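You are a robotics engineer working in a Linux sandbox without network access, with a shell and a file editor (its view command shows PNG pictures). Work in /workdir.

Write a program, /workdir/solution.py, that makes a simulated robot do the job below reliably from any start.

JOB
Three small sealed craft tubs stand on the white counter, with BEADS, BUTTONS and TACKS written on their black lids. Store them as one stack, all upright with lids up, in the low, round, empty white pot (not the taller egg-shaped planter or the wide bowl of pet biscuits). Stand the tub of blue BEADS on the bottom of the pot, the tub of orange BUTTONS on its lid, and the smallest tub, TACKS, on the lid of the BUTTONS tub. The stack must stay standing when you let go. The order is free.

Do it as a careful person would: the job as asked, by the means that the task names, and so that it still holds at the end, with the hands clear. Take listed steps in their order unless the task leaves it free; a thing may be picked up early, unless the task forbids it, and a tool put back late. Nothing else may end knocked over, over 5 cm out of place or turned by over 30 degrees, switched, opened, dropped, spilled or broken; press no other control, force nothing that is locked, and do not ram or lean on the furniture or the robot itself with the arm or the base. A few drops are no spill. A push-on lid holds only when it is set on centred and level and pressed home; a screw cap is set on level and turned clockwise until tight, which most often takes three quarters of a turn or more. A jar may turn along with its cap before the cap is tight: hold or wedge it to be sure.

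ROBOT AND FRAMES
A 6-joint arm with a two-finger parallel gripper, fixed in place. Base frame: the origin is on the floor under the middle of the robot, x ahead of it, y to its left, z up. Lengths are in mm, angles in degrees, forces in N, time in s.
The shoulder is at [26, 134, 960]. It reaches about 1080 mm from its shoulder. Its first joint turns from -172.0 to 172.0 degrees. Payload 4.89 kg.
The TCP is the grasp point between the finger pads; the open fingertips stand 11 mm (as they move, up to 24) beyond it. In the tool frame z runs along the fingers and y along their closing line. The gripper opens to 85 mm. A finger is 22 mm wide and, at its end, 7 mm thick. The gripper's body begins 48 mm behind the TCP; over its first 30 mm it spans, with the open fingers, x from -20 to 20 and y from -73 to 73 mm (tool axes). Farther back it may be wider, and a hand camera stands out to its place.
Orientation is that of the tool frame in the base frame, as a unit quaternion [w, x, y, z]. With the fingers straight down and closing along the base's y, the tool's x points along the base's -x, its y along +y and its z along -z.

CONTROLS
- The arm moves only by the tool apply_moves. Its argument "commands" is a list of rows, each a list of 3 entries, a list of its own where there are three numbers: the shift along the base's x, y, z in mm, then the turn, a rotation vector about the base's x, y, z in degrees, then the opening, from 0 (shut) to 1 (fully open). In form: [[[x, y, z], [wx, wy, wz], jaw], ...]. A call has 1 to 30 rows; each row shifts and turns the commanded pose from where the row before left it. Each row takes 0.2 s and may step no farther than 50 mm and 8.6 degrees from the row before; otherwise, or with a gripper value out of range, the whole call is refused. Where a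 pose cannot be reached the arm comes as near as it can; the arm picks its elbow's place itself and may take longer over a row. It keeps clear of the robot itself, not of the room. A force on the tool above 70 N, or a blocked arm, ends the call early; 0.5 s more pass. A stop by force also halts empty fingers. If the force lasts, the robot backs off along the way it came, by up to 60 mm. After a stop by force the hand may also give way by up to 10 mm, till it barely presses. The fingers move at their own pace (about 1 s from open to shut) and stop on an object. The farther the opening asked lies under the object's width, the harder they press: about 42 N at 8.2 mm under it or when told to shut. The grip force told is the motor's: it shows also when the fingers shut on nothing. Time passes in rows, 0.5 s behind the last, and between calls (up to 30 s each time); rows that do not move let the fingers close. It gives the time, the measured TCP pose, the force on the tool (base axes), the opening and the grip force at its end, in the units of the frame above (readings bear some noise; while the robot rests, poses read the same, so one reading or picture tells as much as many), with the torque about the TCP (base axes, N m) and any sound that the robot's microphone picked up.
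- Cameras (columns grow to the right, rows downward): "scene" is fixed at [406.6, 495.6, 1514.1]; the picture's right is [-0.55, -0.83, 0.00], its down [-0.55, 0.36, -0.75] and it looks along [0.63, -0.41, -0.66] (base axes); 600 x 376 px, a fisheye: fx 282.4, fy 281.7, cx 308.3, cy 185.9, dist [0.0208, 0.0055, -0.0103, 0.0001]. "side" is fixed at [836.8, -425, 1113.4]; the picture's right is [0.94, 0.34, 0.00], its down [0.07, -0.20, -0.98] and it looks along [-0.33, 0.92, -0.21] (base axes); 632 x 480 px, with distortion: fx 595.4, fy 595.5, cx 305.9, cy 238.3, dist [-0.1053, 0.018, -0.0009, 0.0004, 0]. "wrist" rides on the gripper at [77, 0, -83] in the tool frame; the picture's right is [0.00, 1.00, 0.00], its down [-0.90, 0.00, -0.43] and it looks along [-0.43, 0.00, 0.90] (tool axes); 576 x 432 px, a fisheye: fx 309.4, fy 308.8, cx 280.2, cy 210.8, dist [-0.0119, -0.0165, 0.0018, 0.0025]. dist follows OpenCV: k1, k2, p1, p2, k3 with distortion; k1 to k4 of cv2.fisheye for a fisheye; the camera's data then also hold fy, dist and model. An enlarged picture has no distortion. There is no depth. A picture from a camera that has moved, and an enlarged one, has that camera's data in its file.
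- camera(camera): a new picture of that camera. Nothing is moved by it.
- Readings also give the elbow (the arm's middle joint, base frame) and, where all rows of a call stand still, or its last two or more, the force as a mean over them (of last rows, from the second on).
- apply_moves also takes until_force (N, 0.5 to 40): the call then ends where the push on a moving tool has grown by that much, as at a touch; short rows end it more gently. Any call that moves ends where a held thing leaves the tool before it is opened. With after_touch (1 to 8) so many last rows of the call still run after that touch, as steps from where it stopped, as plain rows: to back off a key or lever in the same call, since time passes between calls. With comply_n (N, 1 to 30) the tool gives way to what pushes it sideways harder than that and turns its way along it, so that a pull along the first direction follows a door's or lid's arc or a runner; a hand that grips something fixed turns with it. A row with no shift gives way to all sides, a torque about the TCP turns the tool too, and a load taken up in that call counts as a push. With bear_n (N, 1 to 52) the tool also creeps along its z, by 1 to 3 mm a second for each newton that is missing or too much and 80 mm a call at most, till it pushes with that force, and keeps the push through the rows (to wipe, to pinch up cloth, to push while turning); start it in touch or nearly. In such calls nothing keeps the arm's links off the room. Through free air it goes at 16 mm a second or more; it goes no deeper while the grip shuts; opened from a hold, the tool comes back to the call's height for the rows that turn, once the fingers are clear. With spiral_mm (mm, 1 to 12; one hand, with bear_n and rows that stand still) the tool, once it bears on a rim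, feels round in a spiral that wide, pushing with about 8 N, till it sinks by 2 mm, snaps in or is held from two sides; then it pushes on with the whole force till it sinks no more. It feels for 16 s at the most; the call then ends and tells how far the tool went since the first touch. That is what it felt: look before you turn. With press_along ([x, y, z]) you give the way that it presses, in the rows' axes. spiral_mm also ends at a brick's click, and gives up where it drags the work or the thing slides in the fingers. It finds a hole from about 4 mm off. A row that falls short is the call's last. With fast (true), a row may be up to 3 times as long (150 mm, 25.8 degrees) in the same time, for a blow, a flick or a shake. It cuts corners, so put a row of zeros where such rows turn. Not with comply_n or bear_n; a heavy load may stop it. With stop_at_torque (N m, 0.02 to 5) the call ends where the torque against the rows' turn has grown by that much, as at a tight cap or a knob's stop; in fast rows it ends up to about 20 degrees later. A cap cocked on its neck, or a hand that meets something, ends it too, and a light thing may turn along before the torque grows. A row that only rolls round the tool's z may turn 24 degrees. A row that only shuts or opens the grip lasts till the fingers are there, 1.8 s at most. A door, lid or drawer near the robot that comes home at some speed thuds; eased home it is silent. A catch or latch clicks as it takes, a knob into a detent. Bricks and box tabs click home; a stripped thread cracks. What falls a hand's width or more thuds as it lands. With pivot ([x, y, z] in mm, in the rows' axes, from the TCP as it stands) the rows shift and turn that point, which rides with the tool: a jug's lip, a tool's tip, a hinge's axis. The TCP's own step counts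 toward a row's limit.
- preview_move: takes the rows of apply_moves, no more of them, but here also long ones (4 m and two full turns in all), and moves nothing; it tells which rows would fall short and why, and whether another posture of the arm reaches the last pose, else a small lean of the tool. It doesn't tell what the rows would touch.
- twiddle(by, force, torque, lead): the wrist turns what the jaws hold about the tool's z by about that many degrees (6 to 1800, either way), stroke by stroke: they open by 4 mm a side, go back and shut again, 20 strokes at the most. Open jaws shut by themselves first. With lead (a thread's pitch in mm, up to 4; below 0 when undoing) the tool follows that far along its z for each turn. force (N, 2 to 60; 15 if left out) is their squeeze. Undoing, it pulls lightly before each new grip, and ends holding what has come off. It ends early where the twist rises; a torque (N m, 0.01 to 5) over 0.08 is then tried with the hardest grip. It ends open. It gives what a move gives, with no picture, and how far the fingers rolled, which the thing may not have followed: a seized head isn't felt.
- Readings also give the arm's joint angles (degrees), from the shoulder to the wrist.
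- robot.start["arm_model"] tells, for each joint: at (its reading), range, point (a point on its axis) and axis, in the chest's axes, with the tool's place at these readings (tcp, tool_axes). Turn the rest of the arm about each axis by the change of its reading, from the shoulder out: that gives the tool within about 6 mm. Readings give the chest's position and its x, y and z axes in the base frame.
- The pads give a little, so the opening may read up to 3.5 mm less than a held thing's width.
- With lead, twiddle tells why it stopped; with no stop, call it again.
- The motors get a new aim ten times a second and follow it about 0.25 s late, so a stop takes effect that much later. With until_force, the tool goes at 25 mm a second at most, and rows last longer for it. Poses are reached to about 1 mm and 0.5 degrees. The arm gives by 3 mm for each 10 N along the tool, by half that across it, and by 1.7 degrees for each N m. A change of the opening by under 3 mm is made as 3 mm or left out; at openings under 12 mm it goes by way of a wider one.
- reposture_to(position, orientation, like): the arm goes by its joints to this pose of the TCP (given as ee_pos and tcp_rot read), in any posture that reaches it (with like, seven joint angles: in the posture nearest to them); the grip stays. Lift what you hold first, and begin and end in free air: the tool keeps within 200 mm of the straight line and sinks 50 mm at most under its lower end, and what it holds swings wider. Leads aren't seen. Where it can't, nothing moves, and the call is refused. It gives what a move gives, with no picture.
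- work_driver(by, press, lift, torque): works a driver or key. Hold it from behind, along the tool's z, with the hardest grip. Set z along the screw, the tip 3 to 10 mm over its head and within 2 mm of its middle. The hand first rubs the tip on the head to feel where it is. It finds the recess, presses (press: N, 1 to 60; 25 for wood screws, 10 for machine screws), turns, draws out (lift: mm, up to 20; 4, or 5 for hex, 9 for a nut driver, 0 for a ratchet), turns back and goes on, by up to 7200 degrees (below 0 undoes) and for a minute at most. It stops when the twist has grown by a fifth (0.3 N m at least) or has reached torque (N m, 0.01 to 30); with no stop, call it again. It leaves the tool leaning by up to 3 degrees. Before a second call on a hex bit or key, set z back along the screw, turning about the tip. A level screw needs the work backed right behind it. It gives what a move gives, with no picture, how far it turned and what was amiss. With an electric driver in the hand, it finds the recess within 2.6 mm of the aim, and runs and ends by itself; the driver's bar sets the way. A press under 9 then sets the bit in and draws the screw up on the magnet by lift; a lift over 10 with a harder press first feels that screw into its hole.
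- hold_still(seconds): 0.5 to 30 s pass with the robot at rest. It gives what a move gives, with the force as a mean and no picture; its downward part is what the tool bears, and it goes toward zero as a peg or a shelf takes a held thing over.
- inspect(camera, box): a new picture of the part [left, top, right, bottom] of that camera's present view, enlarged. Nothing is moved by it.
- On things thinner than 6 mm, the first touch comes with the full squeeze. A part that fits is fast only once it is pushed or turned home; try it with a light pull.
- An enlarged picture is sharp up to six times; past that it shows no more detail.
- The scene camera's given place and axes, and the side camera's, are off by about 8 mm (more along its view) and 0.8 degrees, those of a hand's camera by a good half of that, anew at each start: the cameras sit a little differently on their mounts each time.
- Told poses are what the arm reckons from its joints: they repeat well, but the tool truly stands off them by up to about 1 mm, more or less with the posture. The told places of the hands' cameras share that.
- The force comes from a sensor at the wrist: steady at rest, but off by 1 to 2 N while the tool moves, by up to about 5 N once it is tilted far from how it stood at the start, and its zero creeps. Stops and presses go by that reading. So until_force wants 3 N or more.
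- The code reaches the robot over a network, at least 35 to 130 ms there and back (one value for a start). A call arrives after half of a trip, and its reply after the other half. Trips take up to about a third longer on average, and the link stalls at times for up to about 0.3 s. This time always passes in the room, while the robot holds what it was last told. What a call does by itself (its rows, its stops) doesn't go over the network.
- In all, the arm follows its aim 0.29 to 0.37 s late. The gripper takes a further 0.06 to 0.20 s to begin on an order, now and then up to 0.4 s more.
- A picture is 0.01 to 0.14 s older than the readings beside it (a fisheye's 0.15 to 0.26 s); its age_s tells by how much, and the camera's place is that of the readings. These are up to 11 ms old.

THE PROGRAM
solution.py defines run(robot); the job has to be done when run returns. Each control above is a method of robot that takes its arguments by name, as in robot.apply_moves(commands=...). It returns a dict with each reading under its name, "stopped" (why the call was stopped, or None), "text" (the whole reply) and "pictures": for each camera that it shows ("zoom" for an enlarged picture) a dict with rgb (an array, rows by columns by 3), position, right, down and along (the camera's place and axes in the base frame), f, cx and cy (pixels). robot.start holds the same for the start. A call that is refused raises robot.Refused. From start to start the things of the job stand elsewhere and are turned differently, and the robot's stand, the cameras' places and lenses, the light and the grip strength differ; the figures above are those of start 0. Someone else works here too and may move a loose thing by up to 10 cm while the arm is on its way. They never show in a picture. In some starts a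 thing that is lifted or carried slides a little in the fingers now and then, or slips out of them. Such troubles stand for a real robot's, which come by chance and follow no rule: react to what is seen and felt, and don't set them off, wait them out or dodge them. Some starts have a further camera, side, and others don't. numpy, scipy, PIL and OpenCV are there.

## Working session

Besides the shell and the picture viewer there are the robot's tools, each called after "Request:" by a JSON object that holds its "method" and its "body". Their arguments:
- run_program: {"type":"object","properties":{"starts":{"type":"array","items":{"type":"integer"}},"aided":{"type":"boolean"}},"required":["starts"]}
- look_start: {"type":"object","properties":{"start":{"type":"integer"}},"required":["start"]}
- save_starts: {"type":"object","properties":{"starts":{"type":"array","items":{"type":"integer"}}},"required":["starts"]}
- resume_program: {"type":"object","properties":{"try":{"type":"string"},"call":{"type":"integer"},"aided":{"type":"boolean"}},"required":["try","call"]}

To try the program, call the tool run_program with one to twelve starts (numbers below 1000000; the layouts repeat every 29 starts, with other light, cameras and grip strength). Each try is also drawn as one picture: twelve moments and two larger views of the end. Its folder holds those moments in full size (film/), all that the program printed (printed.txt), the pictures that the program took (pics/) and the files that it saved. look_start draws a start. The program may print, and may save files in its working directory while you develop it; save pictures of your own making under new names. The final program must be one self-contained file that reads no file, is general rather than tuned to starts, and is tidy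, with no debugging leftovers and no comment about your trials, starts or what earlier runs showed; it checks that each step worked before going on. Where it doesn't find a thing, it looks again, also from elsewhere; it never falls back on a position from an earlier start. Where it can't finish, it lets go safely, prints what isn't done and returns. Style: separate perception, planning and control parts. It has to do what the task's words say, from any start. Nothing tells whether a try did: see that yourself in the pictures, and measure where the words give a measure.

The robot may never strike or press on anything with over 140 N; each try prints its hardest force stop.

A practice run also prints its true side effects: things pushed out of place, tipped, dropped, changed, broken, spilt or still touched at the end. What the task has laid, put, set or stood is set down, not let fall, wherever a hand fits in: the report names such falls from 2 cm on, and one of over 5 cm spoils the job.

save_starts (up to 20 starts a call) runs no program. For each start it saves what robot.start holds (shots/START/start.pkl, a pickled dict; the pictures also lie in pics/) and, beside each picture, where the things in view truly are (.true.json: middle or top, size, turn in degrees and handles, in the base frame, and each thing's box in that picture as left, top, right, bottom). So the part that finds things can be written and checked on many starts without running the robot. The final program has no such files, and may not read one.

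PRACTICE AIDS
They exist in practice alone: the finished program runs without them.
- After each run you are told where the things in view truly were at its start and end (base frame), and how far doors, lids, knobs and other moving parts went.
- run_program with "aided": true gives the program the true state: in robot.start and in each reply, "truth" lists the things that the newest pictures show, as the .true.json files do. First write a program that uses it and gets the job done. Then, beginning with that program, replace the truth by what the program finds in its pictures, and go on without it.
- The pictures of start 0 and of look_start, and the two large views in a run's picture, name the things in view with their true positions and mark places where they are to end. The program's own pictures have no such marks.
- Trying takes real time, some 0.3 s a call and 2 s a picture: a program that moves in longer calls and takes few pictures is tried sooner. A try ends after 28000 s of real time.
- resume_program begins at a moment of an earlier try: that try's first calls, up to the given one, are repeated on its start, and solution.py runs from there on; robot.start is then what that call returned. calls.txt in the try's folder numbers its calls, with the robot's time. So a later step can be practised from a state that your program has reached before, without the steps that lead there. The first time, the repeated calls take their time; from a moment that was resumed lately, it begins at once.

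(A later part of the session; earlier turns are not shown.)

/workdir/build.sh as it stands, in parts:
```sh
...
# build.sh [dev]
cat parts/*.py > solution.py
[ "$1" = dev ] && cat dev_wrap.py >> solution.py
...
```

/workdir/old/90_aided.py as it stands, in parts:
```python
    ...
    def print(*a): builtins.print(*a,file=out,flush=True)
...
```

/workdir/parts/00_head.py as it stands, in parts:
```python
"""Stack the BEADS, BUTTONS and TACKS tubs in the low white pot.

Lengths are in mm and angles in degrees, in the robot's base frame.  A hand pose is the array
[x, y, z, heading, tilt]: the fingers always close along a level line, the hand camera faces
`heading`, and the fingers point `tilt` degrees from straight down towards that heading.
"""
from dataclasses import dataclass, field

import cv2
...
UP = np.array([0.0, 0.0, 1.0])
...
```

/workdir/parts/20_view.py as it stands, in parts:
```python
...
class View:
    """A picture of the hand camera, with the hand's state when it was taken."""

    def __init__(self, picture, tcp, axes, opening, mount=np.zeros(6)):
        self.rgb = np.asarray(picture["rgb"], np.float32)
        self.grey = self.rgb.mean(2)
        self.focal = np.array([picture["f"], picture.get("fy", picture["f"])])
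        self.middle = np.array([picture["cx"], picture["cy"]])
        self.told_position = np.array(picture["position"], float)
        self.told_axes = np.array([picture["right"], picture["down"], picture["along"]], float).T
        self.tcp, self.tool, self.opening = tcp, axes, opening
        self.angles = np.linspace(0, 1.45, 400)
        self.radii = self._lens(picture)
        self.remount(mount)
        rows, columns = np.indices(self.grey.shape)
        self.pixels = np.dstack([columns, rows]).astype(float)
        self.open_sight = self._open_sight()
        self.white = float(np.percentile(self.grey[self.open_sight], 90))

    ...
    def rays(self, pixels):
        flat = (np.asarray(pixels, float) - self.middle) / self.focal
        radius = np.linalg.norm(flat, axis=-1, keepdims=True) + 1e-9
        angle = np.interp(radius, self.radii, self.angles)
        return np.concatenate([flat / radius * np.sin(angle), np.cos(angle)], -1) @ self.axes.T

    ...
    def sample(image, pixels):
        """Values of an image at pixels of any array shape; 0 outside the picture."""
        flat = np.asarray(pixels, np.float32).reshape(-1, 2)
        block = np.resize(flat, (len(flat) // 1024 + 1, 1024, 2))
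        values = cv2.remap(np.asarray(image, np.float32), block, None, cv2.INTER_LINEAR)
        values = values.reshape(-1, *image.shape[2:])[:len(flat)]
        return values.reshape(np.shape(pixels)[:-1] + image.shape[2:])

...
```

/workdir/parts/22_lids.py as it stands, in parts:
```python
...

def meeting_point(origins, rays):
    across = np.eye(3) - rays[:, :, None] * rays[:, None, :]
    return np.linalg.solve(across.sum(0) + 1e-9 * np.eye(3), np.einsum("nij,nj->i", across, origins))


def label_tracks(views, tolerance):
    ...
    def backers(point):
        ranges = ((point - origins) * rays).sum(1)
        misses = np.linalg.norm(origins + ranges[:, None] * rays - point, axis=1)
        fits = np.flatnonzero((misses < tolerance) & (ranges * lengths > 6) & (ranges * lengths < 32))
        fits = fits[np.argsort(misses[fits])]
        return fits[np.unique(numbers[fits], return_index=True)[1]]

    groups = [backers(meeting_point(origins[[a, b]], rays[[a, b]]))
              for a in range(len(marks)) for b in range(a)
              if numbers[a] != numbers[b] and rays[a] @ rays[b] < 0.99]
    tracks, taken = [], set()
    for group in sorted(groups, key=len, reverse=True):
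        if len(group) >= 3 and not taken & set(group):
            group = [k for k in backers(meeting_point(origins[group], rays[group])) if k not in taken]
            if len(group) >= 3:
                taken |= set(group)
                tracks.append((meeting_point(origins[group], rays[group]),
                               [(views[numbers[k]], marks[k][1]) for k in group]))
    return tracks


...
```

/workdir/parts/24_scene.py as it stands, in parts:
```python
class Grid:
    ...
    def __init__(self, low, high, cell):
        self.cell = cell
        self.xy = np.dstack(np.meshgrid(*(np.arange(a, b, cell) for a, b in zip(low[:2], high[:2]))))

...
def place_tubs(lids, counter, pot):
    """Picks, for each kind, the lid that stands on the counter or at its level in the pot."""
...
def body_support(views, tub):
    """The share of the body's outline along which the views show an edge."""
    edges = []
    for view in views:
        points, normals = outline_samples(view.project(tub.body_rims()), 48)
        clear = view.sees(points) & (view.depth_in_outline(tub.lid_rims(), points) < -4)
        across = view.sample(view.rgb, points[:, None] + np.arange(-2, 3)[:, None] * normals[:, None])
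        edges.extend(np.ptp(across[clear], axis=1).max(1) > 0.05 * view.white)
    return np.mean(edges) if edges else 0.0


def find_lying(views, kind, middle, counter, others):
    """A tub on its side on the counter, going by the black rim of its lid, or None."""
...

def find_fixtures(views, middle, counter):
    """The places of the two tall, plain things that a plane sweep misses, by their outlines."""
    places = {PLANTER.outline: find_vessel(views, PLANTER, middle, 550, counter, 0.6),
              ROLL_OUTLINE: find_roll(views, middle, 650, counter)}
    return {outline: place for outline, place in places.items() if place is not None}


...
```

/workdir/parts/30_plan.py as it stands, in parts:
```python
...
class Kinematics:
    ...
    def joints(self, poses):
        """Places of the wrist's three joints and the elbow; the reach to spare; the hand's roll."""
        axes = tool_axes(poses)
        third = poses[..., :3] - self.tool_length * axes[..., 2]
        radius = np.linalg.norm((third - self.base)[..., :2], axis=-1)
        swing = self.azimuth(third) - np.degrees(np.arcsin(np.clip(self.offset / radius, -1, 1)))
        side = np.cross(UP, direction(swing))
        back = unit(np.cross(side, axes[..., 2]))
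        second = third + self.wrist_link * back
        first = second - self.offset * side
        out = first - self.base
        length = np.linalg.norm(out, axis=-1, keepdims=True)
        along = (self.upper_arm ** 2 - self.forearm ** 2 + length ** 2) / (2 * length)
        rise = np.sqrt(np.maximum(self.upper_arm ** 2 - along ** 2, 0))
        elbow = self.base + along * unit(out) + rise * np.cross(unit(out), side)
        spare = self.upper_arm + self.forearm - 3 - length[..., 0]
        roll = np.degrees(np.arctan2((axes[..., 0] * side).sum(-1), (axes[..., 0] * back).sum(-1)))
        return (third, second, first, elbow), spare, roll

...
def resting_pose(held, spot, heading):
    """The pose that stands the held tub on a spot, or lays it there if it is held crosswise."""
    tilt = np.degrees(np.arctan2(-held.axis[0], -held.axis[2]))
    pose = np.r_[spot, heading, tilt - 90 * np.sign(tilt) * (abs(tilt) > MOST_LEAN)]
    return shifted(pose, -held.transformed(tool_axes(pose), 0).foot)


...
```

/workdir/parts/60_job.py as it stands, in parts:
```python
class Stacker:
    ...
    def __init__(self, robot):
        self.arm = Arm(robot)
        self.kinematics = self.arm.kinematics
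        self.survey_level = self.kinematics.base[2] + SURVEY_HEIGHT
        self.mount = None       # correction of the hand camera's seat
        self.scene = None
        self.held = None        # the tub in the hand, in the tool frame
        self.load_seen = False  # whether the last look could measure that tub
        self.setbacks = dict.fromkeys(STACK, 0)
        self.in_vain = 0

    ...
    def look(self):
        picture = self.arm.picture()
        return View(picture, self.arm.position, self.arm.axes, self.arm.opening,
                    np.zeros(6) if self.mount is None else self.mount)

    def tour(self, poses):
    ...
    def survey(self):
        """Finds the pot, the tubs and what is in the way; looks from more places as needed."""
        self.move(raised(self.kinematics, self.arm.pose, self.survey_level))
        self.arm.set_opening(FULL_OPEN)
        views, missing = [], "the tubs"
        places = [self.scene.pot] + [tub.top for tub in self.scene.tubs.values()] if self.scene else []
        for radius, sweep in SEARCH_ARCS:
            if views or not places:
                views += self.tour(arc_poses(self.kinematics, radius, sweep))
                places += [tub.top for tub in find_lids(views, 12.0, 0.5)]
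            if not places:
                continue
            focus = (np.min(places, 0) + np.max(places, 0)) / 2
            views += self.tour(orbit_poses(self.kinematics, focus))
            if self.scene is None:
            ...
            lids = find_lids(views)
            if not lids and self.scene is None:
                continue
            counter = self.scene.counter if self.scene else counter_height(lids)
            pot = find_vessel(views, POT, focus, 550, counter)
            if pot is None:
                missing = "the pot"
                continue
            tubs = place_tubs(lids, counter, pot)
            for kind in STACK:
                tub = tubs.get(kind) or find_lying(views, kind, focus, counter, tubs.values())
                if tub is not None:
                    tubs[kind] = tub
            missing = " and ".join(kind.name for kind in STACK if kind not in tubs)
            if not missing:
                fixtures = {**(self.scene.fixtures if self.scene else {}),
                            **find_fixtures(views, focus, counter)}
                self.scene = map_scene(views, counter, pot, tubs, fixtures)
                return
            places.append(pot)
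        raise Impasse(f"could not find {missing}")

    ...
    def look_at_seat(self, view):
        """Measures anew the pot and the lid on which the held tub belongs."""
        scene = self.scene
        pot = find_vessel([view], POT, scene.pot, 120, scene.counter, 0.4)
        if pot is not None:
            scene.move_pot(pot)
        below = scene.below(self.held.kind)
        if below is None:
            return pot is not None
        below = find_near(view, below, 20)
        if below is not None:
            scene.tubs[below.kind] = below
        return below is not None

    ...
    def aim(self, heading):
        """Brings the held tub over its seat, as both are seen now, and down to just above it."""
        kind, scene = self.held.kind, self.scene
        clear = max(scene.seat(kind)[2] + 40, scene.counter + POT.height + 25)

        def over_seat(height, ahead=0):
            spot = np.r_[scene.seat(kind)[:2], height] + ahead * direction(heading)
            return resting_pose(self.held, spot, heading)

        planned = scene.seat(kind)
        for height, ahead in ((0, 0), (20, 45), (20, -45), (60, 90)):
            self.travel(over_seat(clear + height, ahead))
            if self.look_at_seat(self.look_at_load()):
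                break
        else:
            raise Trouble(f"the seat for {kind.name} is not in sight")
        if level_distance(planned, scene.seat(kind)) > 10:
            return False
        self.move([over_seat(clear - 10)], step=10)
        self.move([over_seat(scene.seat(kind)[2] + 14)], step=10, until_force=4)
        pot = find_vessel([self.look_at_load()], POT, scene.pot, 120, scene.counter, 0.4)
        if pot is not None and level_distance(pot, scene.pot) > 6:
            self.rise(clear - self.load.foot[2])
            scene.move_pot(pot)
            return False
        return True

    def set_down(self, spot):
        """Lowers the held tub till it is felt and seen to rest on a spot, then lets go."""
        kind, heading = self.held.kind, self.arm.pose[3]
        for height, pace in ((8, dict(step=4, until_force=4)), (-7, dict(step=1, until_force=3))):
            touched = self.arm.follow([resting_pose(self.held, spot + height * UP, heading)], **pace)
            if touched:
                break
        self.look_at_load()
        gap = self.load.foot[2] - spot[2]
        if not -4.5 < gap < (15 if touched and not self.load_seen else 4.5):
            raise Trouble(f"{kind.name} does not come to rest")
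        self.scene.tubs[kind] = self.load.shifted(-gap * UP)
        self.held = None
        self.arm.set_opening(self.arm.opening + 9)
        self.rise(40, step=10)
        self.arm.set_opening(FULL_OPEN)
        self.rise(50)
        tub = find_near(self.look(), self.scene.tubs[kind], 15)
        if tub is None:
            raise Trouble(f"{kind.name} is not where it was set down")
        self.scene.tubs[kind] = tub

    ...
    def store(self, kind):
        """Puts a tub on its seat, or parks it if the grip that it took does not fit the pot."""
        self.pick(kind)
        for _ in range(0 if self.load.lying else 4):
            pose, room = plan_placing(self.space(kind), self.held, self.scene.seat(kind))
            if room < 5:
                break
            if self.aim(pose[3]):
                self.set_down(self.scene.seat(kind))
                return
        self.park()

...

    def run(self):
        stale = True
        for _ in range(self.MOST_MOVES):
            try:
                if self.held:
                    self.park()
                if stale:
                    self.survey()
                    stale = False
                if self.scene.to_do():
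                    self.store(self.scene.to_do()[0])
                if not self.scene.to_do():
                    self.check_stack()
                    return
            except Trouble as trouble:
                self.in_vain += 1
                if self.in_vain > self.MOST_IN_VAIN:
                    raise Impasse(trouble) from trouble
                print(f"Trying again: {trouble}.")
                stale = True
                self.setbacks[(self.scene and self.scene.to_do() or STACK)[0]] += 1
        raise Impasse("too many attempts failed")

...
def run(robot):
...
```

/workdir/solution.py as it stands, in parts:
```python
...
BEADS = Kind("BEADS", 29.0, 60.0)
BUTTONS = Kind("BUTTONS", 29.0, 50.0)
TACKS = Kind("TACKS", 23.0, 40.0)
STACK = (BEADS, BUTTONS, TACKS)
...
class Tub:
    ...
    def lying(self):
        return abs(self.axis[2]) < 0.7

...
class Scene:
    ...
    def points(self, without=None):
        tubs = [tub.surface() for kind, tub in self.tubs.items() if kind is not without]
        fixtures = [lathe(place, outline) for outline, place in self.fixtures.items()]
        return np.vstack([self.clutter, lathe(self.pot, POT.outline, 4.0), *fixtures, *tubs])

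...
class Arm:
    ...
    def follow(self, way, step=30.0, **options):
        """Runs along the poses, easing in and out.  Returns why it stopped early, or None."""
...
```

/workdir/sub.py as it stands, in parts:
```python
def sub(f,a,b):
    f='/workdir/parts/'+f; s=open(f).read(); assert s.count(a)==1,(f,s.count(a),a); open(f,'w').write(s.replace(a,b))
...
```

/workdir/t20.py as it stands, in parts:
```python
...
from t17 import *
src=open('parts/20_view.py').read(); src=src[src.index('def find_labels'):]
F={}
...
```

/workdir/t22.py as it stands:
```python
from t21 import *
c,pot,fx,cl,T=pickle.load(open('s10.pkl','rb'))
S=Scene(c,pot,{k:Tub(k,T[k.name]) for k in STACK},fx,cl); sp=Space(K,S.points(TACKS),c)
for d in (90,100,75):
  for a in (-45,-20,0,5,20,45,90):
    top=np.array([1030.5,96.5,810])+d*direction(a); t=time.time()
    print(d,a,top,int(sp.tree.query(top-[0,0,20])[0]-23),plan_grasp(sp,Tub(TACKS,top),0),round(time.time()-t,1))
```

```bash
cd /workdir && python - <<'E'
from sub import *
import glob,re
sub('00_head.py','''"""Stack the BEADS, BUTTONS and TACKS tubs in the low white pot.

''','''"""Stack the BEADS, BUTTONS and TACKS tubs in the low white pot.

Perception finds the tubs by their lettered black lids, tells them apart by size, and finds the
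pot by its mouth, all with the hand camera.  Planning picks grasps and ways that keep the arm
clear of everything seen.  Control carries them out, checks each step, and looks over the whole
counter again whenever a thing is not as expected.

''')
f='60_job.py'
sub(f,'''        self.mount = None       # correction of the hand camera's seat
        self.scene = None
        self.held = None        # the tub in the hand, in the tool frame
        self.load_seen = False  # whether the last look could measure that tub
''','''        self.mount = np.zeros(6)    # correction of the hand camera's seat
        self.scene = None
        self.held = None            # the tub in the hand, in the tool frame
        self.load_seen = False      # whether the last look could measure that tub
''')
sub(f,'''        return View(picture, self.arm.position, self.arm.axes, self.arm.opening,
                    np.zeros(6) if self.mount is None else self.mount)
''','''        return View(picture, self.arm.position, self.arm.axes, self.arm.opening, self.mount)
''')
sub(f,'''        views, missing = [], "the tubs"
        places = [self.scene.pot] + [tub.top for tub in self.scene.tubs.values()] if self.scene else []
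''','''        views, missing = [], "the tubs"
        places = [self.scene.pot, *(t.top for t in self.scene.tubs.values())] if self.scene else []
''')
sub(f,'''            tubs = place_tubs(lids, counter, pot)
            for kind in STACK:
                tub = tubs.get(kind) or find_lying(views, kind, focus, counter, tubs.values())
                if tub is not None:
                    tubs[kind] = tub
''','''            tubs = with_toppled(place_tubs(lids, counter, pot), views, focus, counter)
''')
sub('24_scene.py','def find_fixtures','''def with_toppled(upright, views, middle, counter):
    """The upright tubs, and those of the others that are seen lying."""
    tubs = dict(upright)
    for kind in STACK:
        tub = tubs.get(kind) or find_lying(views, kind, middle, counter, tubs.values())
        if tub is not None:
            tubs[kind] = tub
    return tubs


def find_fixtures''')
sub(f,'''        """Measures anew the pot and the lid on which the held tub belongs."""''','''        """Measures anew the pot and the lid on which the held tub belongs; tells if it could."""''')
sub(f,'''        """Brings the held tub over its seat, as both are seen now, and down to just above it."""
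''','''        """Brings the held tub over its seat, as both are seen now, and down to just above it.

        Returns False if the seat has moved, so that the placing has to be planned anew.
        """
''')
sub(f,'''            touched = self.arm.follow([resting_pose(self.held, spot + height * UP, heading)], **pace)
''','''            pose = resting_pose(self.held, spot + height * UP, heading)
            touched = self.arm.follow([pose], **pace)
''')
sub(f,'''        """Puts a tub on its seat, or parks it if the grip that it took does not fit the pot."""''','''        """Puts a tub on its seat; parks it instead if it lay, or the grip does not fit the pot."""''')
sub(f,'''        for _ in range(self.MOST_MOVES):''','''        for _ in range(self.MOST_MOVES):''')
sub(f,'''    def run(self):
''','''    def run(self):
        """Stores the lowest tub that is out of place till none is; surveys anew after trouble."""
''')
sub('20_view.py','def __init__(self, picture, tcp, axes, opening, mount=np.zeros(6)):','def __init__(self, picture, tcp, axes, opening, mount):')
f='22_lids.py'
sub(f,'''    return np.linalg.solve(across.sum(0) + 1e-9 * np.eye(3), np.einsum("nij,nj->i", across, origins))''','''    pulls = np.einsum("nij,nj->i", across, origins)
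    return np.linalg.solve(across.sum(0) + 1e-9 * np.eye(3), pulls)''')
sub(f,'''def meeting_point(origins, rays):
''','''def meeting_point(origins, rays):
    """The point nearest to all the rays."""
''')
sub(f,'''        fits = np.flatnonzero((misses < tolerance) & (ranges * lengths > 6) & (ranges * lengths < 32))''','''        sizes = ranges * lengths
        fits = np.flatnonzero((misses < tolerance) & (sizes > 6) & (sizes < 32))''')
sub(f,'''            group = [k for k in backers(meeting_point(origins[group], rays[group])) if k not in taken]''','''            point = meeting_point(origins[group], rays[group])
            group = [k for k in backers(point) if k not in taken]''')
f='24_scene.py'
sub(f,'''        self.xy = np.dstack(np.meshgrid(*(np.arange(a, b, cell) for a, b in zip(low[:2], high[:2]))))''','''        self.xy = np.dstack(np.meshgrid(np.arange(low[0], high[0], cell),
                                        np.arange(low[1], high[1], cell)))''')
sub(f,'''        across = view.sample(view.rgb, points[:, None] + np.arange(-2, 3)[:, None] * normals[:, None])
        edges.extend(np.ptp(across[clear], axis=1).max(1) > 0.05 * view.white)''','''        across = points[:, None] + np.arange(-2, 3)[:, None] * normals[:, None]
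        steps = np.ptp(view.sample(view.rgb, across), axis=1).max(1)
        edges.extend(steps[clear] > 0.05 * view.white)''')
sub('30_plan.py',"""Places of the wrist's three joints and the elbow; the reach to spare; the hand's roll.""","""Places of the wrist's three joints and the elbow; reach to spare; the hand's roll.""")
for p in sorted(glob.glob('parts/*.py')):
    s=open(p).read().strip('\n')+'\n'
    s=re.sub(r'(# -{20,}\n# [^\n]+\n# -{20,}\n)\n+(?=class|def|@)',r'\1\n\n',s)
    open(p,'w').write(s if '00_' in p else '\n\n'+s)
E
./build.sh && awk 'length>100{print FNR": "length}' solution.py; python t22.py | sed -n 4p
cat > chk.py <<'E'
import sys,glob,re
for g in sys.argv[1:]:
    for d in sorted(glob.glob('runs/'+g+'*')): print(d, open(d+'/printed.txt').read().strip().replace('\n',' | ')[-300:])
E
```

```text
1371 solution.py
90 5 [1120.2  104.3  810. ] 56 (array([1108.8,   96.2,  804. , -144.4,  -51. ]), 56.0, np.float64(12.446472172062151)) 0.2
```

Request:
{"method": "run_program", "body": {"starts": [100,101,102,103,104,105,106,107,108,109]}}

```text
start 100: the program ran to its end; ended at 192 s after 139 calls; force stops 0; side effects: none; picture: runs/016_start100/film.png
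truly, at the start (base frame, mm): bead pot middle [737.0, 359.0, 800.0], turned -18.0 degrees; glazed pot top [513.0, 470.0, 775.0], turned -45.0 degrees; button pot middle [684.0, 284.0, 795.0], turned -21.0 degrees; tack pot middle [830.0, 460.0, 790.0], turned -134.0 degrees; key fob middle [757.0, 156.0, 776.0], turned -65.0 degrees
truly, at the end (base frame, mm): bead pot middle [513.0, 469.0, 805.0], turned 3.0 degrees; button pot middle [512.0, 468.0, 860.0], turned 0.0 degrees; tack pot middle [512.0, 468.0, 905.0], turned -104.0 degrees; glazed pot middle [513.0, 470.0, 816.0], turned -45.0 degrees; round planter middle [689.0, 548.0, 845.0], turned -45.0 degrees; pet biscuit middle [372.0, 661.0, 780.0], turned -45.0 degrees; speckled bowl middle [346.0, 686.0, 809.0], turned -45.0 degrees; pet biscuit middle [321.0, 661.0, 780.0], turned -135.0 degrees; pet biscuit middle [346.0, 686.0, 780.0], turned -45.0 degrees; pet biscuit middle [372.0, 711.0, 780.0], turned 45.0 degrees; cookie middle [582.0, 805.0, 839.0], turned -45.0 degrees; cookie middle [642.0, 795.0, 839.0], turned 55.0 degrees; cookie box lid middle [647.0, 822.0, 877.0], turned to -0.0 degrees (shut 0.0, open 110.0); pet biscuit middle [321.0, 711.0, 780.0], turned 135.0 degrees; cookie middle [703.0, 786.0, 839.0], turned 155.0 degrees; cookie box middle [647.0, 824.0, 849.0], turned -9.0 degrees
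truly, parts that move: cookie box lid turns from 0 (shut) to 110 (open) degrees: -0 at the start, -0 to -0 on the way, -0 at the end; litter bin lid turns from 0 (shut) to 80 (open) degrees: -0 at the start, -0 to -0 on the way, -0 at the end; litter bin clasp turns from 0 (shut) to 80 (open) degrees: -0 at the start, -0 to -0 on the way, -0 at the end
BEADS, BUTTONS and TACKS stand as one stack in the pot.

start 101: the program ran to its end; ended at 260 s after 195 calls; force stops 0; side effects: none; picture: runs/016_start101/film.png
truly, at the start (base frame, mm): bead pot middle [906.0, 504.0, 800.0], turned -148.0 degrees; glazed pot top [548.0, 435.0, 775.0], turned -45.0 degrees; button pot middle [730.0, 226.0, 795.0], turned 76.0 degrees; tack pot middle [957.0, 410.0, 790.0], turned 27.0 degrees; glazed pot middle [548.0, 435.0, 816.0], turned -45.0 degrees; round planter middle [725.0, 513.0, 845.0], turned -45.0 degrees
truly, at the end (base frame, mm): bead pot middle [548.0, 433.0, 805.0], turned -146.0 degrees; glazed pot top [548.0, 435.0, 775.0], turned -45.0 degrees; button pot middle [548.0, 432.0, 860.0], turned 99.0 degrees; tack pot middle [548.0, 432.0, 905.0], turned 64.0 degrees; glazed pot middle [548.0, 435.0, 816.0], turned -45.0 degrees; round planter middle [725.0, 513.0, 845.0], turned -45.0 degrees; pet biscuit middle [407.0, 625.0, 780.0], turned -45.0 degrees; speckled bowl middle [382.0, 651.0, 809.0], turned -45.0 degrees; pet biscuit middle [356.0, 625.0, 780.0], turned -135.0 degrees; pet biscuit middle [382.0, 651.0, 780.0], turned -45.0 degrees; pet biscuit middle [407.0, 676.0, 780.0], turned 45.0 degrees; cookie middle [618.0, 769.0, 839.0], turned -45.0 degrees; cookie middle [678.0, 760.0, 839.0], turned 55.0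 degrees; cookie box lid middle [682.0, 787.0, 877.0], turned to -0.0 degrees (shut 0.0, open 110.0); pet biscuit middle [357.0, 676.0, 780.0], turned 135.0 degrees; cookie middle [738.0, 750.0, 839.0], turned 155.0 degrees
truly, parts that move: cookie box lid turns from 0 (shut) to 110 (open) degrees: -0 at the start, -0 to -0 on the way, -0 at the end; remote down button slides from 0 (shut) to 3 (open) mm: -0 at the start, -0 to -0 on the way, -0 at the end; remote up button slides from 0 (shut) to 3 (open) mm: -0 at the start, -0 to -0 on the way, -0 at the end; litter bin lid turns from 0 (shut) to 80 (open) degrees: -0 at the start, -0 to -0 on the way, -0 at the end; litter bin clasp turns from 0 (shut) to 80 (open) degrees: -0 at the start, -0 to -0 on the way, -0 at the end
Trying again: there is no free way.
BEADS, BUTTONS and TACKS stand as one stack in the pot.

start 102: the program ran to its end; ended at 191 s after 139 calls; force stops 0; side effects: none; picture: runs/016_start102/film.png
truly, at the start (base frame, mm): bead pot middle [855.0, 445.0, 800.0], turned 86.0 degrees; glazed pot top [601.0, 391.0, 775.0], turned -47.0 degrees; button pot middle [785.0, 291.0, 795.0], turned -153.0 degrees; tack pot middle [824.0, 365.0, 790.0], turned -49.0 degrees
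truly, at the end (base frame, mm): bead pot middle [601.0, 390.0, 805.0], turned 109.0 degrees; button pot middle [601.0, 389.0, 860.0], turned -140.0 degrees; tack pot middle [601.0, 389.0, 905.0], turned -38.0 degrees; glazed pot middle [601.0, 391.0, 816.0], turned -47.0 degrees; round planter middle [725.0, 513.0, 845.0], turned -45.0 degrees; pet biscuit middle [407.0, 625.0, 780.0], turned -45.0 degrees; speckled bowl middle [382.0, 651.0, 809.0], turned -45.0 degrees; key fob middle [792.0, 121.0, 776.0], turned -65.0 degrees; cookie middle [678.0, 760.0, 839.0], turned 55.0 degrees
truly, parts that move: cookie box lid turns from 0 (shut) to 110 (open) degrees: -0 at the start, -0 to -0 on the way, -0 at the end; litter bin lid turns from 0 (shut) to 80 (open) degrees: -0 at the start, -0 to -0 on the way, -0 at the end
BEADS, BUTTONS and TACKS stand as one stack in the pot.

start 103: the program ran to its end; ended at 188 s after 139 calls; force stops 0; side effects: none; picture: runs/016_start103/film.png
truly, at the start (base frame, mm): bead pot middle [848.0, 238.0, 800.0], turned -28.0 degrees; glazed pot top [520.0, 438.0, 775.0], turned -146.0 degrees; button pot middle [738.0, 332.0, 795.0], turned -141.0 degrees; tack pot middle [878.0, 431.0, 790.0], turned 4.0 degrees; key fob middle [757.0, 156.0, 776.0], turned -65.0 degrees; bag of glass beads middle [884.0, 85.0, 820.0], turned -25.0 degrees
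truly, at the end (base frame, mm): bead pot middle [520.0, 437.0, 805.0], turned 6.0 degrees; button pot middle [519.0, 436.0, 860.0], turned -125.0 degrees; tack pot middle [519.0, 435.0, 905.0], turned 15.0 degrees; glazed pot middle [520.0, 438.0, 816.0], turned -146.0 degrees; round planter middle [689.0, 548.0, 845.0], turned -45.0 degrees; pet biscuit middle [372.0, 661.0, 780.0], turned -45.0 degrees; speckled bowl middle [346.0, 686.0, 809.0], turned -45.0 degrees; pet biscuit middle [321.0, 661.0, 780.0], turned -135.0 degrees; pet biscuit middle [346.0, 686.0, 780.0], turned -45.0 degrees; pet biscuit middle [372.0, 711.0, 780.0], turned 45.0 degrees; cookie middle [582.0, 805.0, 839.0], turned -45.0 degrees; cookie middle [642.0, 795.0, 839.0], turned 55.0 degrees
truly, parts that move: litter bin lid turns from 0 (shut) to 80 (open) degrees: -0 at the start, -0 to -0 on the way, -0 at the end; cookie box lid turns from 0 (shut) to 110 (open) degrees: -0 at the start, -0 to -0 on the way, -0 at the end
BEADS, BUTTONS and TACKS stand as one stack in the pot.

start 104: the program ran to its end; ended at 285 s after 201 calls; force stops 0; side effects: none; picture: runs/016_start104/film.png
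truly, at the start (base frame, mm): bead pot middle [942.0, 416.0, 800.0], turned 171.0 degrees; glazed pot top [548.0, 435.0, 775.0], turned -45.0 degrees; button pot middle [918.0, 236.0, 795.0], turned -179.0 degrees; tack pot middle [756.0, 346.0, 790.0], turned 29.0 degrees; key fob middle [792.0, 121.0, 776.0], turned -65.0 degrees
truly, at the end (base frame, mm): bead pot middle [548.0, 434.0, 805.0], turned -114.0 degrees; glazed pot top [548.0, 435.0, 775.0], turned -45.0 degrees; button pot middle [548.0, 434.0, 860.0], turned -152.0 degrees; tack pot middle [548.0, 433.0, 905.0], turned 24.0 degrees; glazed pot middle [548.0, 435.0, 816.0], turned -45.0 degrees; round planter middle [725.0, 513.0, 845.0], turned -45.0 degrees; pet biscuit middle [407.0, 625.0, 780.0], turned -45.0 degrees; speckled bowl middle [382.0, 651.0, 809.0], turned -45.0 degrees; pet biscuit middle [356.0, 625.0, 780.0], turned -135.0 degrees; pet biscuit middle [382.0, 651.0, 780.0], turned -45.0 degrees; pet biscuit middle [407.0, 676.0, 780.0], turned 45.0 degrees; cookie middle [617.0, 770.0, 839.0], turned -45.0 degrees; cookie middle [678.0, 760.0, 839.0], turned 55.0 degrees; cookie box lid middle [682.0, 787.0, 877.0], turned to -0.0 degrees (shut 0.0, open 110.0); pet biscuit middle [356.0, 676.0, 780.0], turned 135.0 degrees; cookie middle [738.0, 751.0, 839.0], turned 155.0 degrees
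truly, parts that move: cookie box lid turns from 0 (shut) to 110 (open) degrees: -0 at the start, -0 to -0 on the way, -0 at the end; remote down button slides from 0 (shut) to 3 (open) mm: -0 at the start, -0 to -0 on the way, -0 at the end; litter bin lid turns from 0 (shut) to 80 (open) degrees: -0 at the start, -0 to -0 on the way, -0 at the end
Trying again: BEADS is not where it was.
BEADS, BUTTONS and TACKS stand as one stack in the pot.

start 105: the program ran to its end; ended at 251 s after 172 calls; force stops 0; side effects: none; picture: runs/016_start105/film.png
truly, at the start (base frame, mm): bead pot middle [811.0, -295.0, 800.0], turned -74.0 degrees; glazed pot top [753.0, 195.0, 775.0], turned -135.0 degrees; button pot middle [588.0, 74.0, 795.0], turned 135.0 degrees; tack pot middle [786.0, -133.0, 790.0], turned -113.0 degrees; glazed pot middle [753.0, 195.0, 816.0], turned -135.0 degrees; key fob middle [438.0, -49.0, 776.0], turned -155.0 degrees; round planter middle [831.0, 18.0, 845.0], turned -135.0 degrees; yellow basket middle [552.0, 184.0, 657.0], turned -147.0 degrees
truly, at the end (base frame, mm): bead pot middle [753.0, 195.0, 805.0], turned -71.0 degrees; button pot middle [752.0, 195.0, 860.0], turned 143.0 degrees; tack pot middle [752.0, 194.0, 905.0], turned -128.0 degrees; glazed pot middle [753.0, 195.0, 816.0], turned -135.0 degrees; round planter middle [831.0, 18.0, 845.0], turned -135.0 degrees; pet biscuit middle [943.0, 335.0, 780.0], turned -135.0 degrees; speckled bowl middle [969.0, 361.0, 809.0], turned -135.0 degrees; pet biscuit middle [943.0, 386.0, 780.0], turned 135.0 degrees; pet biscuit middle [969.0, 361.0, 780.0], turned -135.0 degrees; pet biscuit middle [994.0, 335.0, 780.0], turned -45.0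 degrees; cookie middle [1087.0, 125.0, 839.0], turned -135.0 degrees; cookie middle [1078.0, 65.0, 839.0], turned -35.0 degrees; cookie box lid middle [1105.0, 61.0, 877.0], turned to -0.0 degrees (shut 0.0, open 110.0); pet biscuit middle [994.0, 386.0, 780.0], turned 45.0 degrees; cookie middle [1068.0, 5.0, 839.0], turned 65.0 degrees
truly, parts that move: cookie box lid turns from 0 (shut) to 110 (open) degrees: -0 at the start, -0 to -0 on the way, -0 at the end; remote down button slides from 0 (shut) to 3 (open) mm: -0 at the start, -0 to -0 on the way, -0 at the end; remote up button slides from 0 (shut) to 3 (open) mm: -0 at the start, -0 to -0 on the way, -0 at the end; remote power button slides from 0 (shut) to 3 (open) mm: -0 at the start, -0 to -0 on the way, -0 at the end; litter bin lid turns from 0 (shut) to 80 (open) degrees: -0 at the start, -0 to -0 on the way, -0 at the end; cookie box lid turns from 0 (shut) to 110 (open) degrees: -0 at the start, -0 to -0 on the way, -0 at the end; cookie box lid turns from 0 (shut) to 110 (open) degrees: -0 at the start, -0 to -0 on the way, -0 at the end; litter bin clasp turns from 0 (shut) to 80 (open) degrees: -0 at the start, -0 to -0 on the way, -0 at the end
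Trying again: BEADS is not where it was.
BEADS, BUTTONS and TACKS stand as one stack in the pot.

start 106: the program ran to its end; ended at 243 s after 171 calls; force stops 0; side effects: none; picture: runs/016_start106/film.png
truly, at the start (base frame, mm): bead pot middle [788.0, 413.0, 800.0], turned -170.0 degrees; glazed pot top [442.0, 470.0, 775.0], turned -45.0 degrees; button pot middle [688.0, 350.0, 795.0], turned 34.0 degrees; tack pot middle [904.0, 414.0, 790.0], turned -155.0 degrees; glazed pot middle [442.0, 470.0, 816.0], turned -45.0 degrees; speckled bowl middle [276.0, 686.0, 809.0], turned -45.0 degrees; pet biscuit middle [301.0, 661.0, 780.0], turned -45.0 degrees; pet biscuit middle [250.0, 661.0, 780.0], turned -135.0 degrees; pet biscuit middle [276.0, 686.0, 780.0], turned -45.0 degrees; pet biscuit middle [301.0, 711.0, 780.0], turned 45.0 degrees; round planter middle [619.0, 548.0, 845.0], turned -45.0 degrees; pet biscuit middle [250.0, 711.0, 780.0], turned 135.0 degrees; tall tumbler middle [283.0, 856.0, 875.0], turned -45.0 degrees; cookie middle [512.0, 805.0, 839.0], turned -45.0 degrees
truly, at the end (base frame, mm): bead pot middle [443.0, 469.0, 805.0], turned -149.0 degrees; button pot middle [443.0, 469.0, 860.0], turned 55.0 degrees; tack pot middle [444.0, 469.0, 905.0], turned -134.0 degrees; glazed pot middle [442.0, 470.0, 816.0], turned -45.0 degrees; round planter middle [619.0, 548.0, 845.0], turned -45.0 degrees; pet biscuit middle [301.0, 661.0, 780.0], turned -45.0 degrees; speckled bowl middle [276.0, 686.0, 809.0], turned -45.0 degrees; pet biscuit middle [250.0, 661.0, 780.0], turned -135.0 degrees; pet biscuit middle [276.0, 686.0, 780.0], turned -45.0 degrees; pet biscuit middle [301.0, 711.0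, 780.0], turned 45.0 degrees; cookie middle [512.0, 805.0, 839.0], turned -45.0 degrees; cookie middle [572.0, 795.0, 839.0], turned 55.0 degrees; cookie box lid middle [576.0, 822.0, 877.0], turned to -0.0 degrees (shut 0.0, open 110.0); pet biscuit middle [250.0, 711.0, 780.0], turned 135.0 degrees; cookie middle [632.0, 786.0, 839.0], turned 155.0 degrees; cookie box middle [576.0, 824.0, 849.0], turned -9.0 degrees
truly, parts that move: cookie box lid turns from 0 (shut) to 110 (open) degrees: -0 at the start, -0 to -0 on the way, -0 at the end; litter bin lid turns from 0 (shut) to 80 (open) degrees: -0 at the start, -0 to -0 on the way, -0 at the end; remote down button slides from 0 (shut) to 3 (open) mm: -0 at the start, -0 to -0 on the way, -0 at the end; cookie box lid turns from 0 (shut) to 110 (open) degrees: -0 at the start, -0 to -0 on the way, -0 at the end; cookie box lid turns from 0 (shut) to 110 (open) degrees: -0 at the start, -0 to -0 on the way, -0 at the end
Trying again: TACKS is not where it was.
BEADS, BUTTONS and TACKS stand as one stack in the pot.

start 107: the program ran to its end; ended at 192 s after 139 calls; force stops 0; side effects: none; picture: runs/016_start107/film.png
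truly, at the start (base frame, mm): bead pot middle [738.0, 279.0, 800.0], turned 82.0 degrees; glazed pot top [477.0, 435.0, 775.0], turned -45.0 degrees; button pot middle [599.0, 243.0, 795.0], turned 144.0 degrees; tack pot middle [620.0, 347.0, 790.0], turned -115.0 degrees; glazed pot middle [477.0, 435.0, 816.0], turned -45.0 degrees; speckled bowl middle [311.0, 651.0, 809.0], turned -45.0 degrees; pet biscuit middle [336.0, 625.0, 780.0], turned -45.0 degrees; pet biscuit middle [286.0, 625.0, 780.0], turned -135.0 degrees; pet biscuit middle [311.0, 651.0, 780.0], turned -45.0 degrees
truly, at the end (base frame, mm): bead pot middle [478.0, 433.0, 805.0], turned 105.0 degrees; glazed pot top [477.0, 435.0, 775.0], turned -45.0 degrees; button pot middle [478.0, 433.0, 860.0], turned 160.0 degrees; tack pot middle [477.0, 432.0, 905.0], turned -91.0 degrees; glazed pot middle [477.0, 435.0, 816.0], turned -45.0 degrees; round planter middle [654.0, 513.0, 845.0], turned -45.0 degrees; pet biscuit middle [336.0, 625.0, 780.0], turned -45.0 degrees; speckled bowl middle [311.0, 651.0, 809.0], turned -45.0 degrees; pet biscuit middle [286.0, 625.0, 780.0], turned -135.0 degrees; pet biscuit middle [311.0, 651.0, 780.0], turned -45.0 degrees; pet biscuit middle [337.0, 676.0, 780.0], turned 45.0 degrees; cookie middle [547.0, 769.0, 839.0], turned -45.0 degrees; cookie middle [607.0, 760.0, 839.0], turned 55.0 degrees; pet biscuit middle [286.0, 676.0, 780.0], turned 135.0 degrees; cookie box lid middle [611.0, 787.0, 877.0], turned to -0.0 degrees (shut 0.0, open 110.0); cookie middle [667.0, 750.0, 839.0], turned 155.0 degrees
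truly, parts that move: cookie box lid turns from 0 (shut) to 110 (open) degrees: -0 at the start, -0 to -0 on the way, -0 at the end; litter bin lid turns from 0 (shut) to 80 (open) degrees: -0 at the start, -0 to -0 on the way, -0 at the end; litter bin clasp turns from 0 (shut) to 80 (open) degrees: -0 at the start, -0 to -0 on the way, -0 at the end
BEADS, BUTTONS and TACKS stand as one stack in the pot.

start 108: the program ran to its end; ended at 373 s after 232 calls; force stops 0; side effects: pot beads blue tipped; picture: runs/016_start108/film.png
truly, at the start (base frame, mm): bead pot middle [926.0, 367.0, 800.0], turned 102.0 degrees; glazed pot top [512.0, 470.0, 775.0], turned -45.0 degrees; button pot middle [799.0, 222.0, 795.0], turned -26.0 degrees; tack pot middle [985.0, 144.0, 790.0], turned 6.0 degrees; key fob middle [757.0, 156.0, 776.0], turned -65.0 degrees; bag of glass beads middle [884.0, 85.0, 820.0], turned -25.0 degrees
truly, at the end (base frame, mm): bead pot middle [939.0, 307.0, 798.0], turned 23.0 degrees; glazed pot top [512.0, 470.0, 775.0], turned -45.0 degrees; button pot middle [799.0, 222.0, 795.0], turned -26.0 degrees; tack pot middle [985.0, 144.0, 790.0], turned 6.0 degrees; bag of glass beads middle [884.0, 85.0, 820.0], turned -25.0 degrees; key fob middle [757.0, 156.0, 776.0], turned -65.0 degrees
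truly, parts that move: cookie box lid turns from 0 (shut) to 110 (open) degrees: -0 at the start, -0 to -0 on the way, -0 at the end
Trying again: BEADS slipped out of the fingers.
Trying again: there is no room to take BEADS.
Trying again: there is no room to take BEADS.
Trying again: there is no room to take BEADS.
Trying again: there is no room to take BEADS.
Trying again: there is no room to take BEADS.
Trying again: there is no room to take BEADS.
Trying again: there is no room to take BEADS.
Not done, or not confirmed: stacking BEADS, BUTTONS, TACKS in the pot (there is no room to take BEADS).

start 109: the program ran to its end; ended at 245 s after 169 calls; force stops 0; side effects: none; picture: runs/016_start109/film.png
truly, at the start (base frame, mm): bead pot middle [856.0, -235.0, 800.0], turned 94.0 degrees; button pot middle [605.0, -116.0, 795.0], turned -18.0 degrees; tack pot middle [739.0, 74.0, 790.0], turned -45.0 degrees; torch middle [392.0, -286.0, 792.0], turned -73.0 degrees; power bank middle [361.0, -452.0, 778.0], turned -133.0 degrees; paper towel roll middle [651.0, -311.0, 918.0], turned -135.0 degrees; plant stake middle [262.0, -361.0, 772.0], turned -132.0 degrees; paper towel stand middle [651.0, -311.0, 950.0], turned -95.0 degrees; trash bag box middle [492.0, -633.0, 842.0], turned -139.0 degrees; bag of glass beads middle [438.0, -106.0, 820.0], turned -115.0 degrees; pack of folded trash bags middle [492.0, -633.0, 828.0], turned -139.0 degrees
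truly, at the end (base frame, mm): bead pot middle [823.0, 266.0, 805.0], turned 49.0 degrees; button pot middle [822.0, 266.0, 860.0], turned 14.0 degrees; tack pot middle [822.0, 266.0, 905.0], turned -32.0 degrees; glazed pot middle [824.0, 265.0, 816.0], turned -135.0 degrees; round planter middle [902.0, 89.0, 845.0], turned -135.0 degrees; pet biscuit middle [1014.0, 406.0, 780.0], turned -135.0 degrees; speckled bowl middle [1039.0, 432.0, 809.0], turned -135.0 degrees; pet biscuit middle [1014.0, 457.0, 780.0], turned 135.0 degrees; pet biscuit middle [1039.0, 432.0, 780.0], turned -135.0 degrees; pet biscuit middle [1065.0, 406.0, 780.0], turned -45.0 degrees; cookie middle [1158.0, 196.0, 839.0], turned -135.0 degrees; cookie middle [1149.0, 136.0, 839.0], turned -35.0 degrees; cookie box lid middle [1176.0, 131.0, 877.0], turned to -0.0 degrees (shut 0.0, open 110.0); pet biscuit middle [1065.0, 457.0, 780.0], turned 45.0 degrees; cookie middle [1139.0, 75.0, 839.0], turned 65.0 degrees
truly, parts that move: cookie box lid turns from 0 (shut) to 110 (open) degrees: -0 at the start, -0 to -0 on the way, -0 at the end; remote down button slides from 0 (shut) to 3 (open) mm: -0 at the start, -0 to -0 on the way, -0 at the end; remote up button slides from 0 (shut) to 3 (open) mm: -0 at the start, -0 to -0 on the way, -0 at the end; remote power button slides from 0 (shut) to 3 (open) mm: -0 at the start, -0 to -0 on the way, -0 at the end; litter bin lid turns from 0 (shut) to 80 (open) degrees: -0 at the start, -0 to -0 on the way, -0 at the end; cookie box lid turns from 0 (shut) to 110 (open) degrees: -0 at the start, -0 to -0 on the way, -0 at the end; cookie box lid turns from 0 (shut) to 110 (open) degrees: -0 at the start, -0 to -0 on the way, -0 at the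 end
BEADS, BUTTONS and TACKS stand as one stack in the pot.
```

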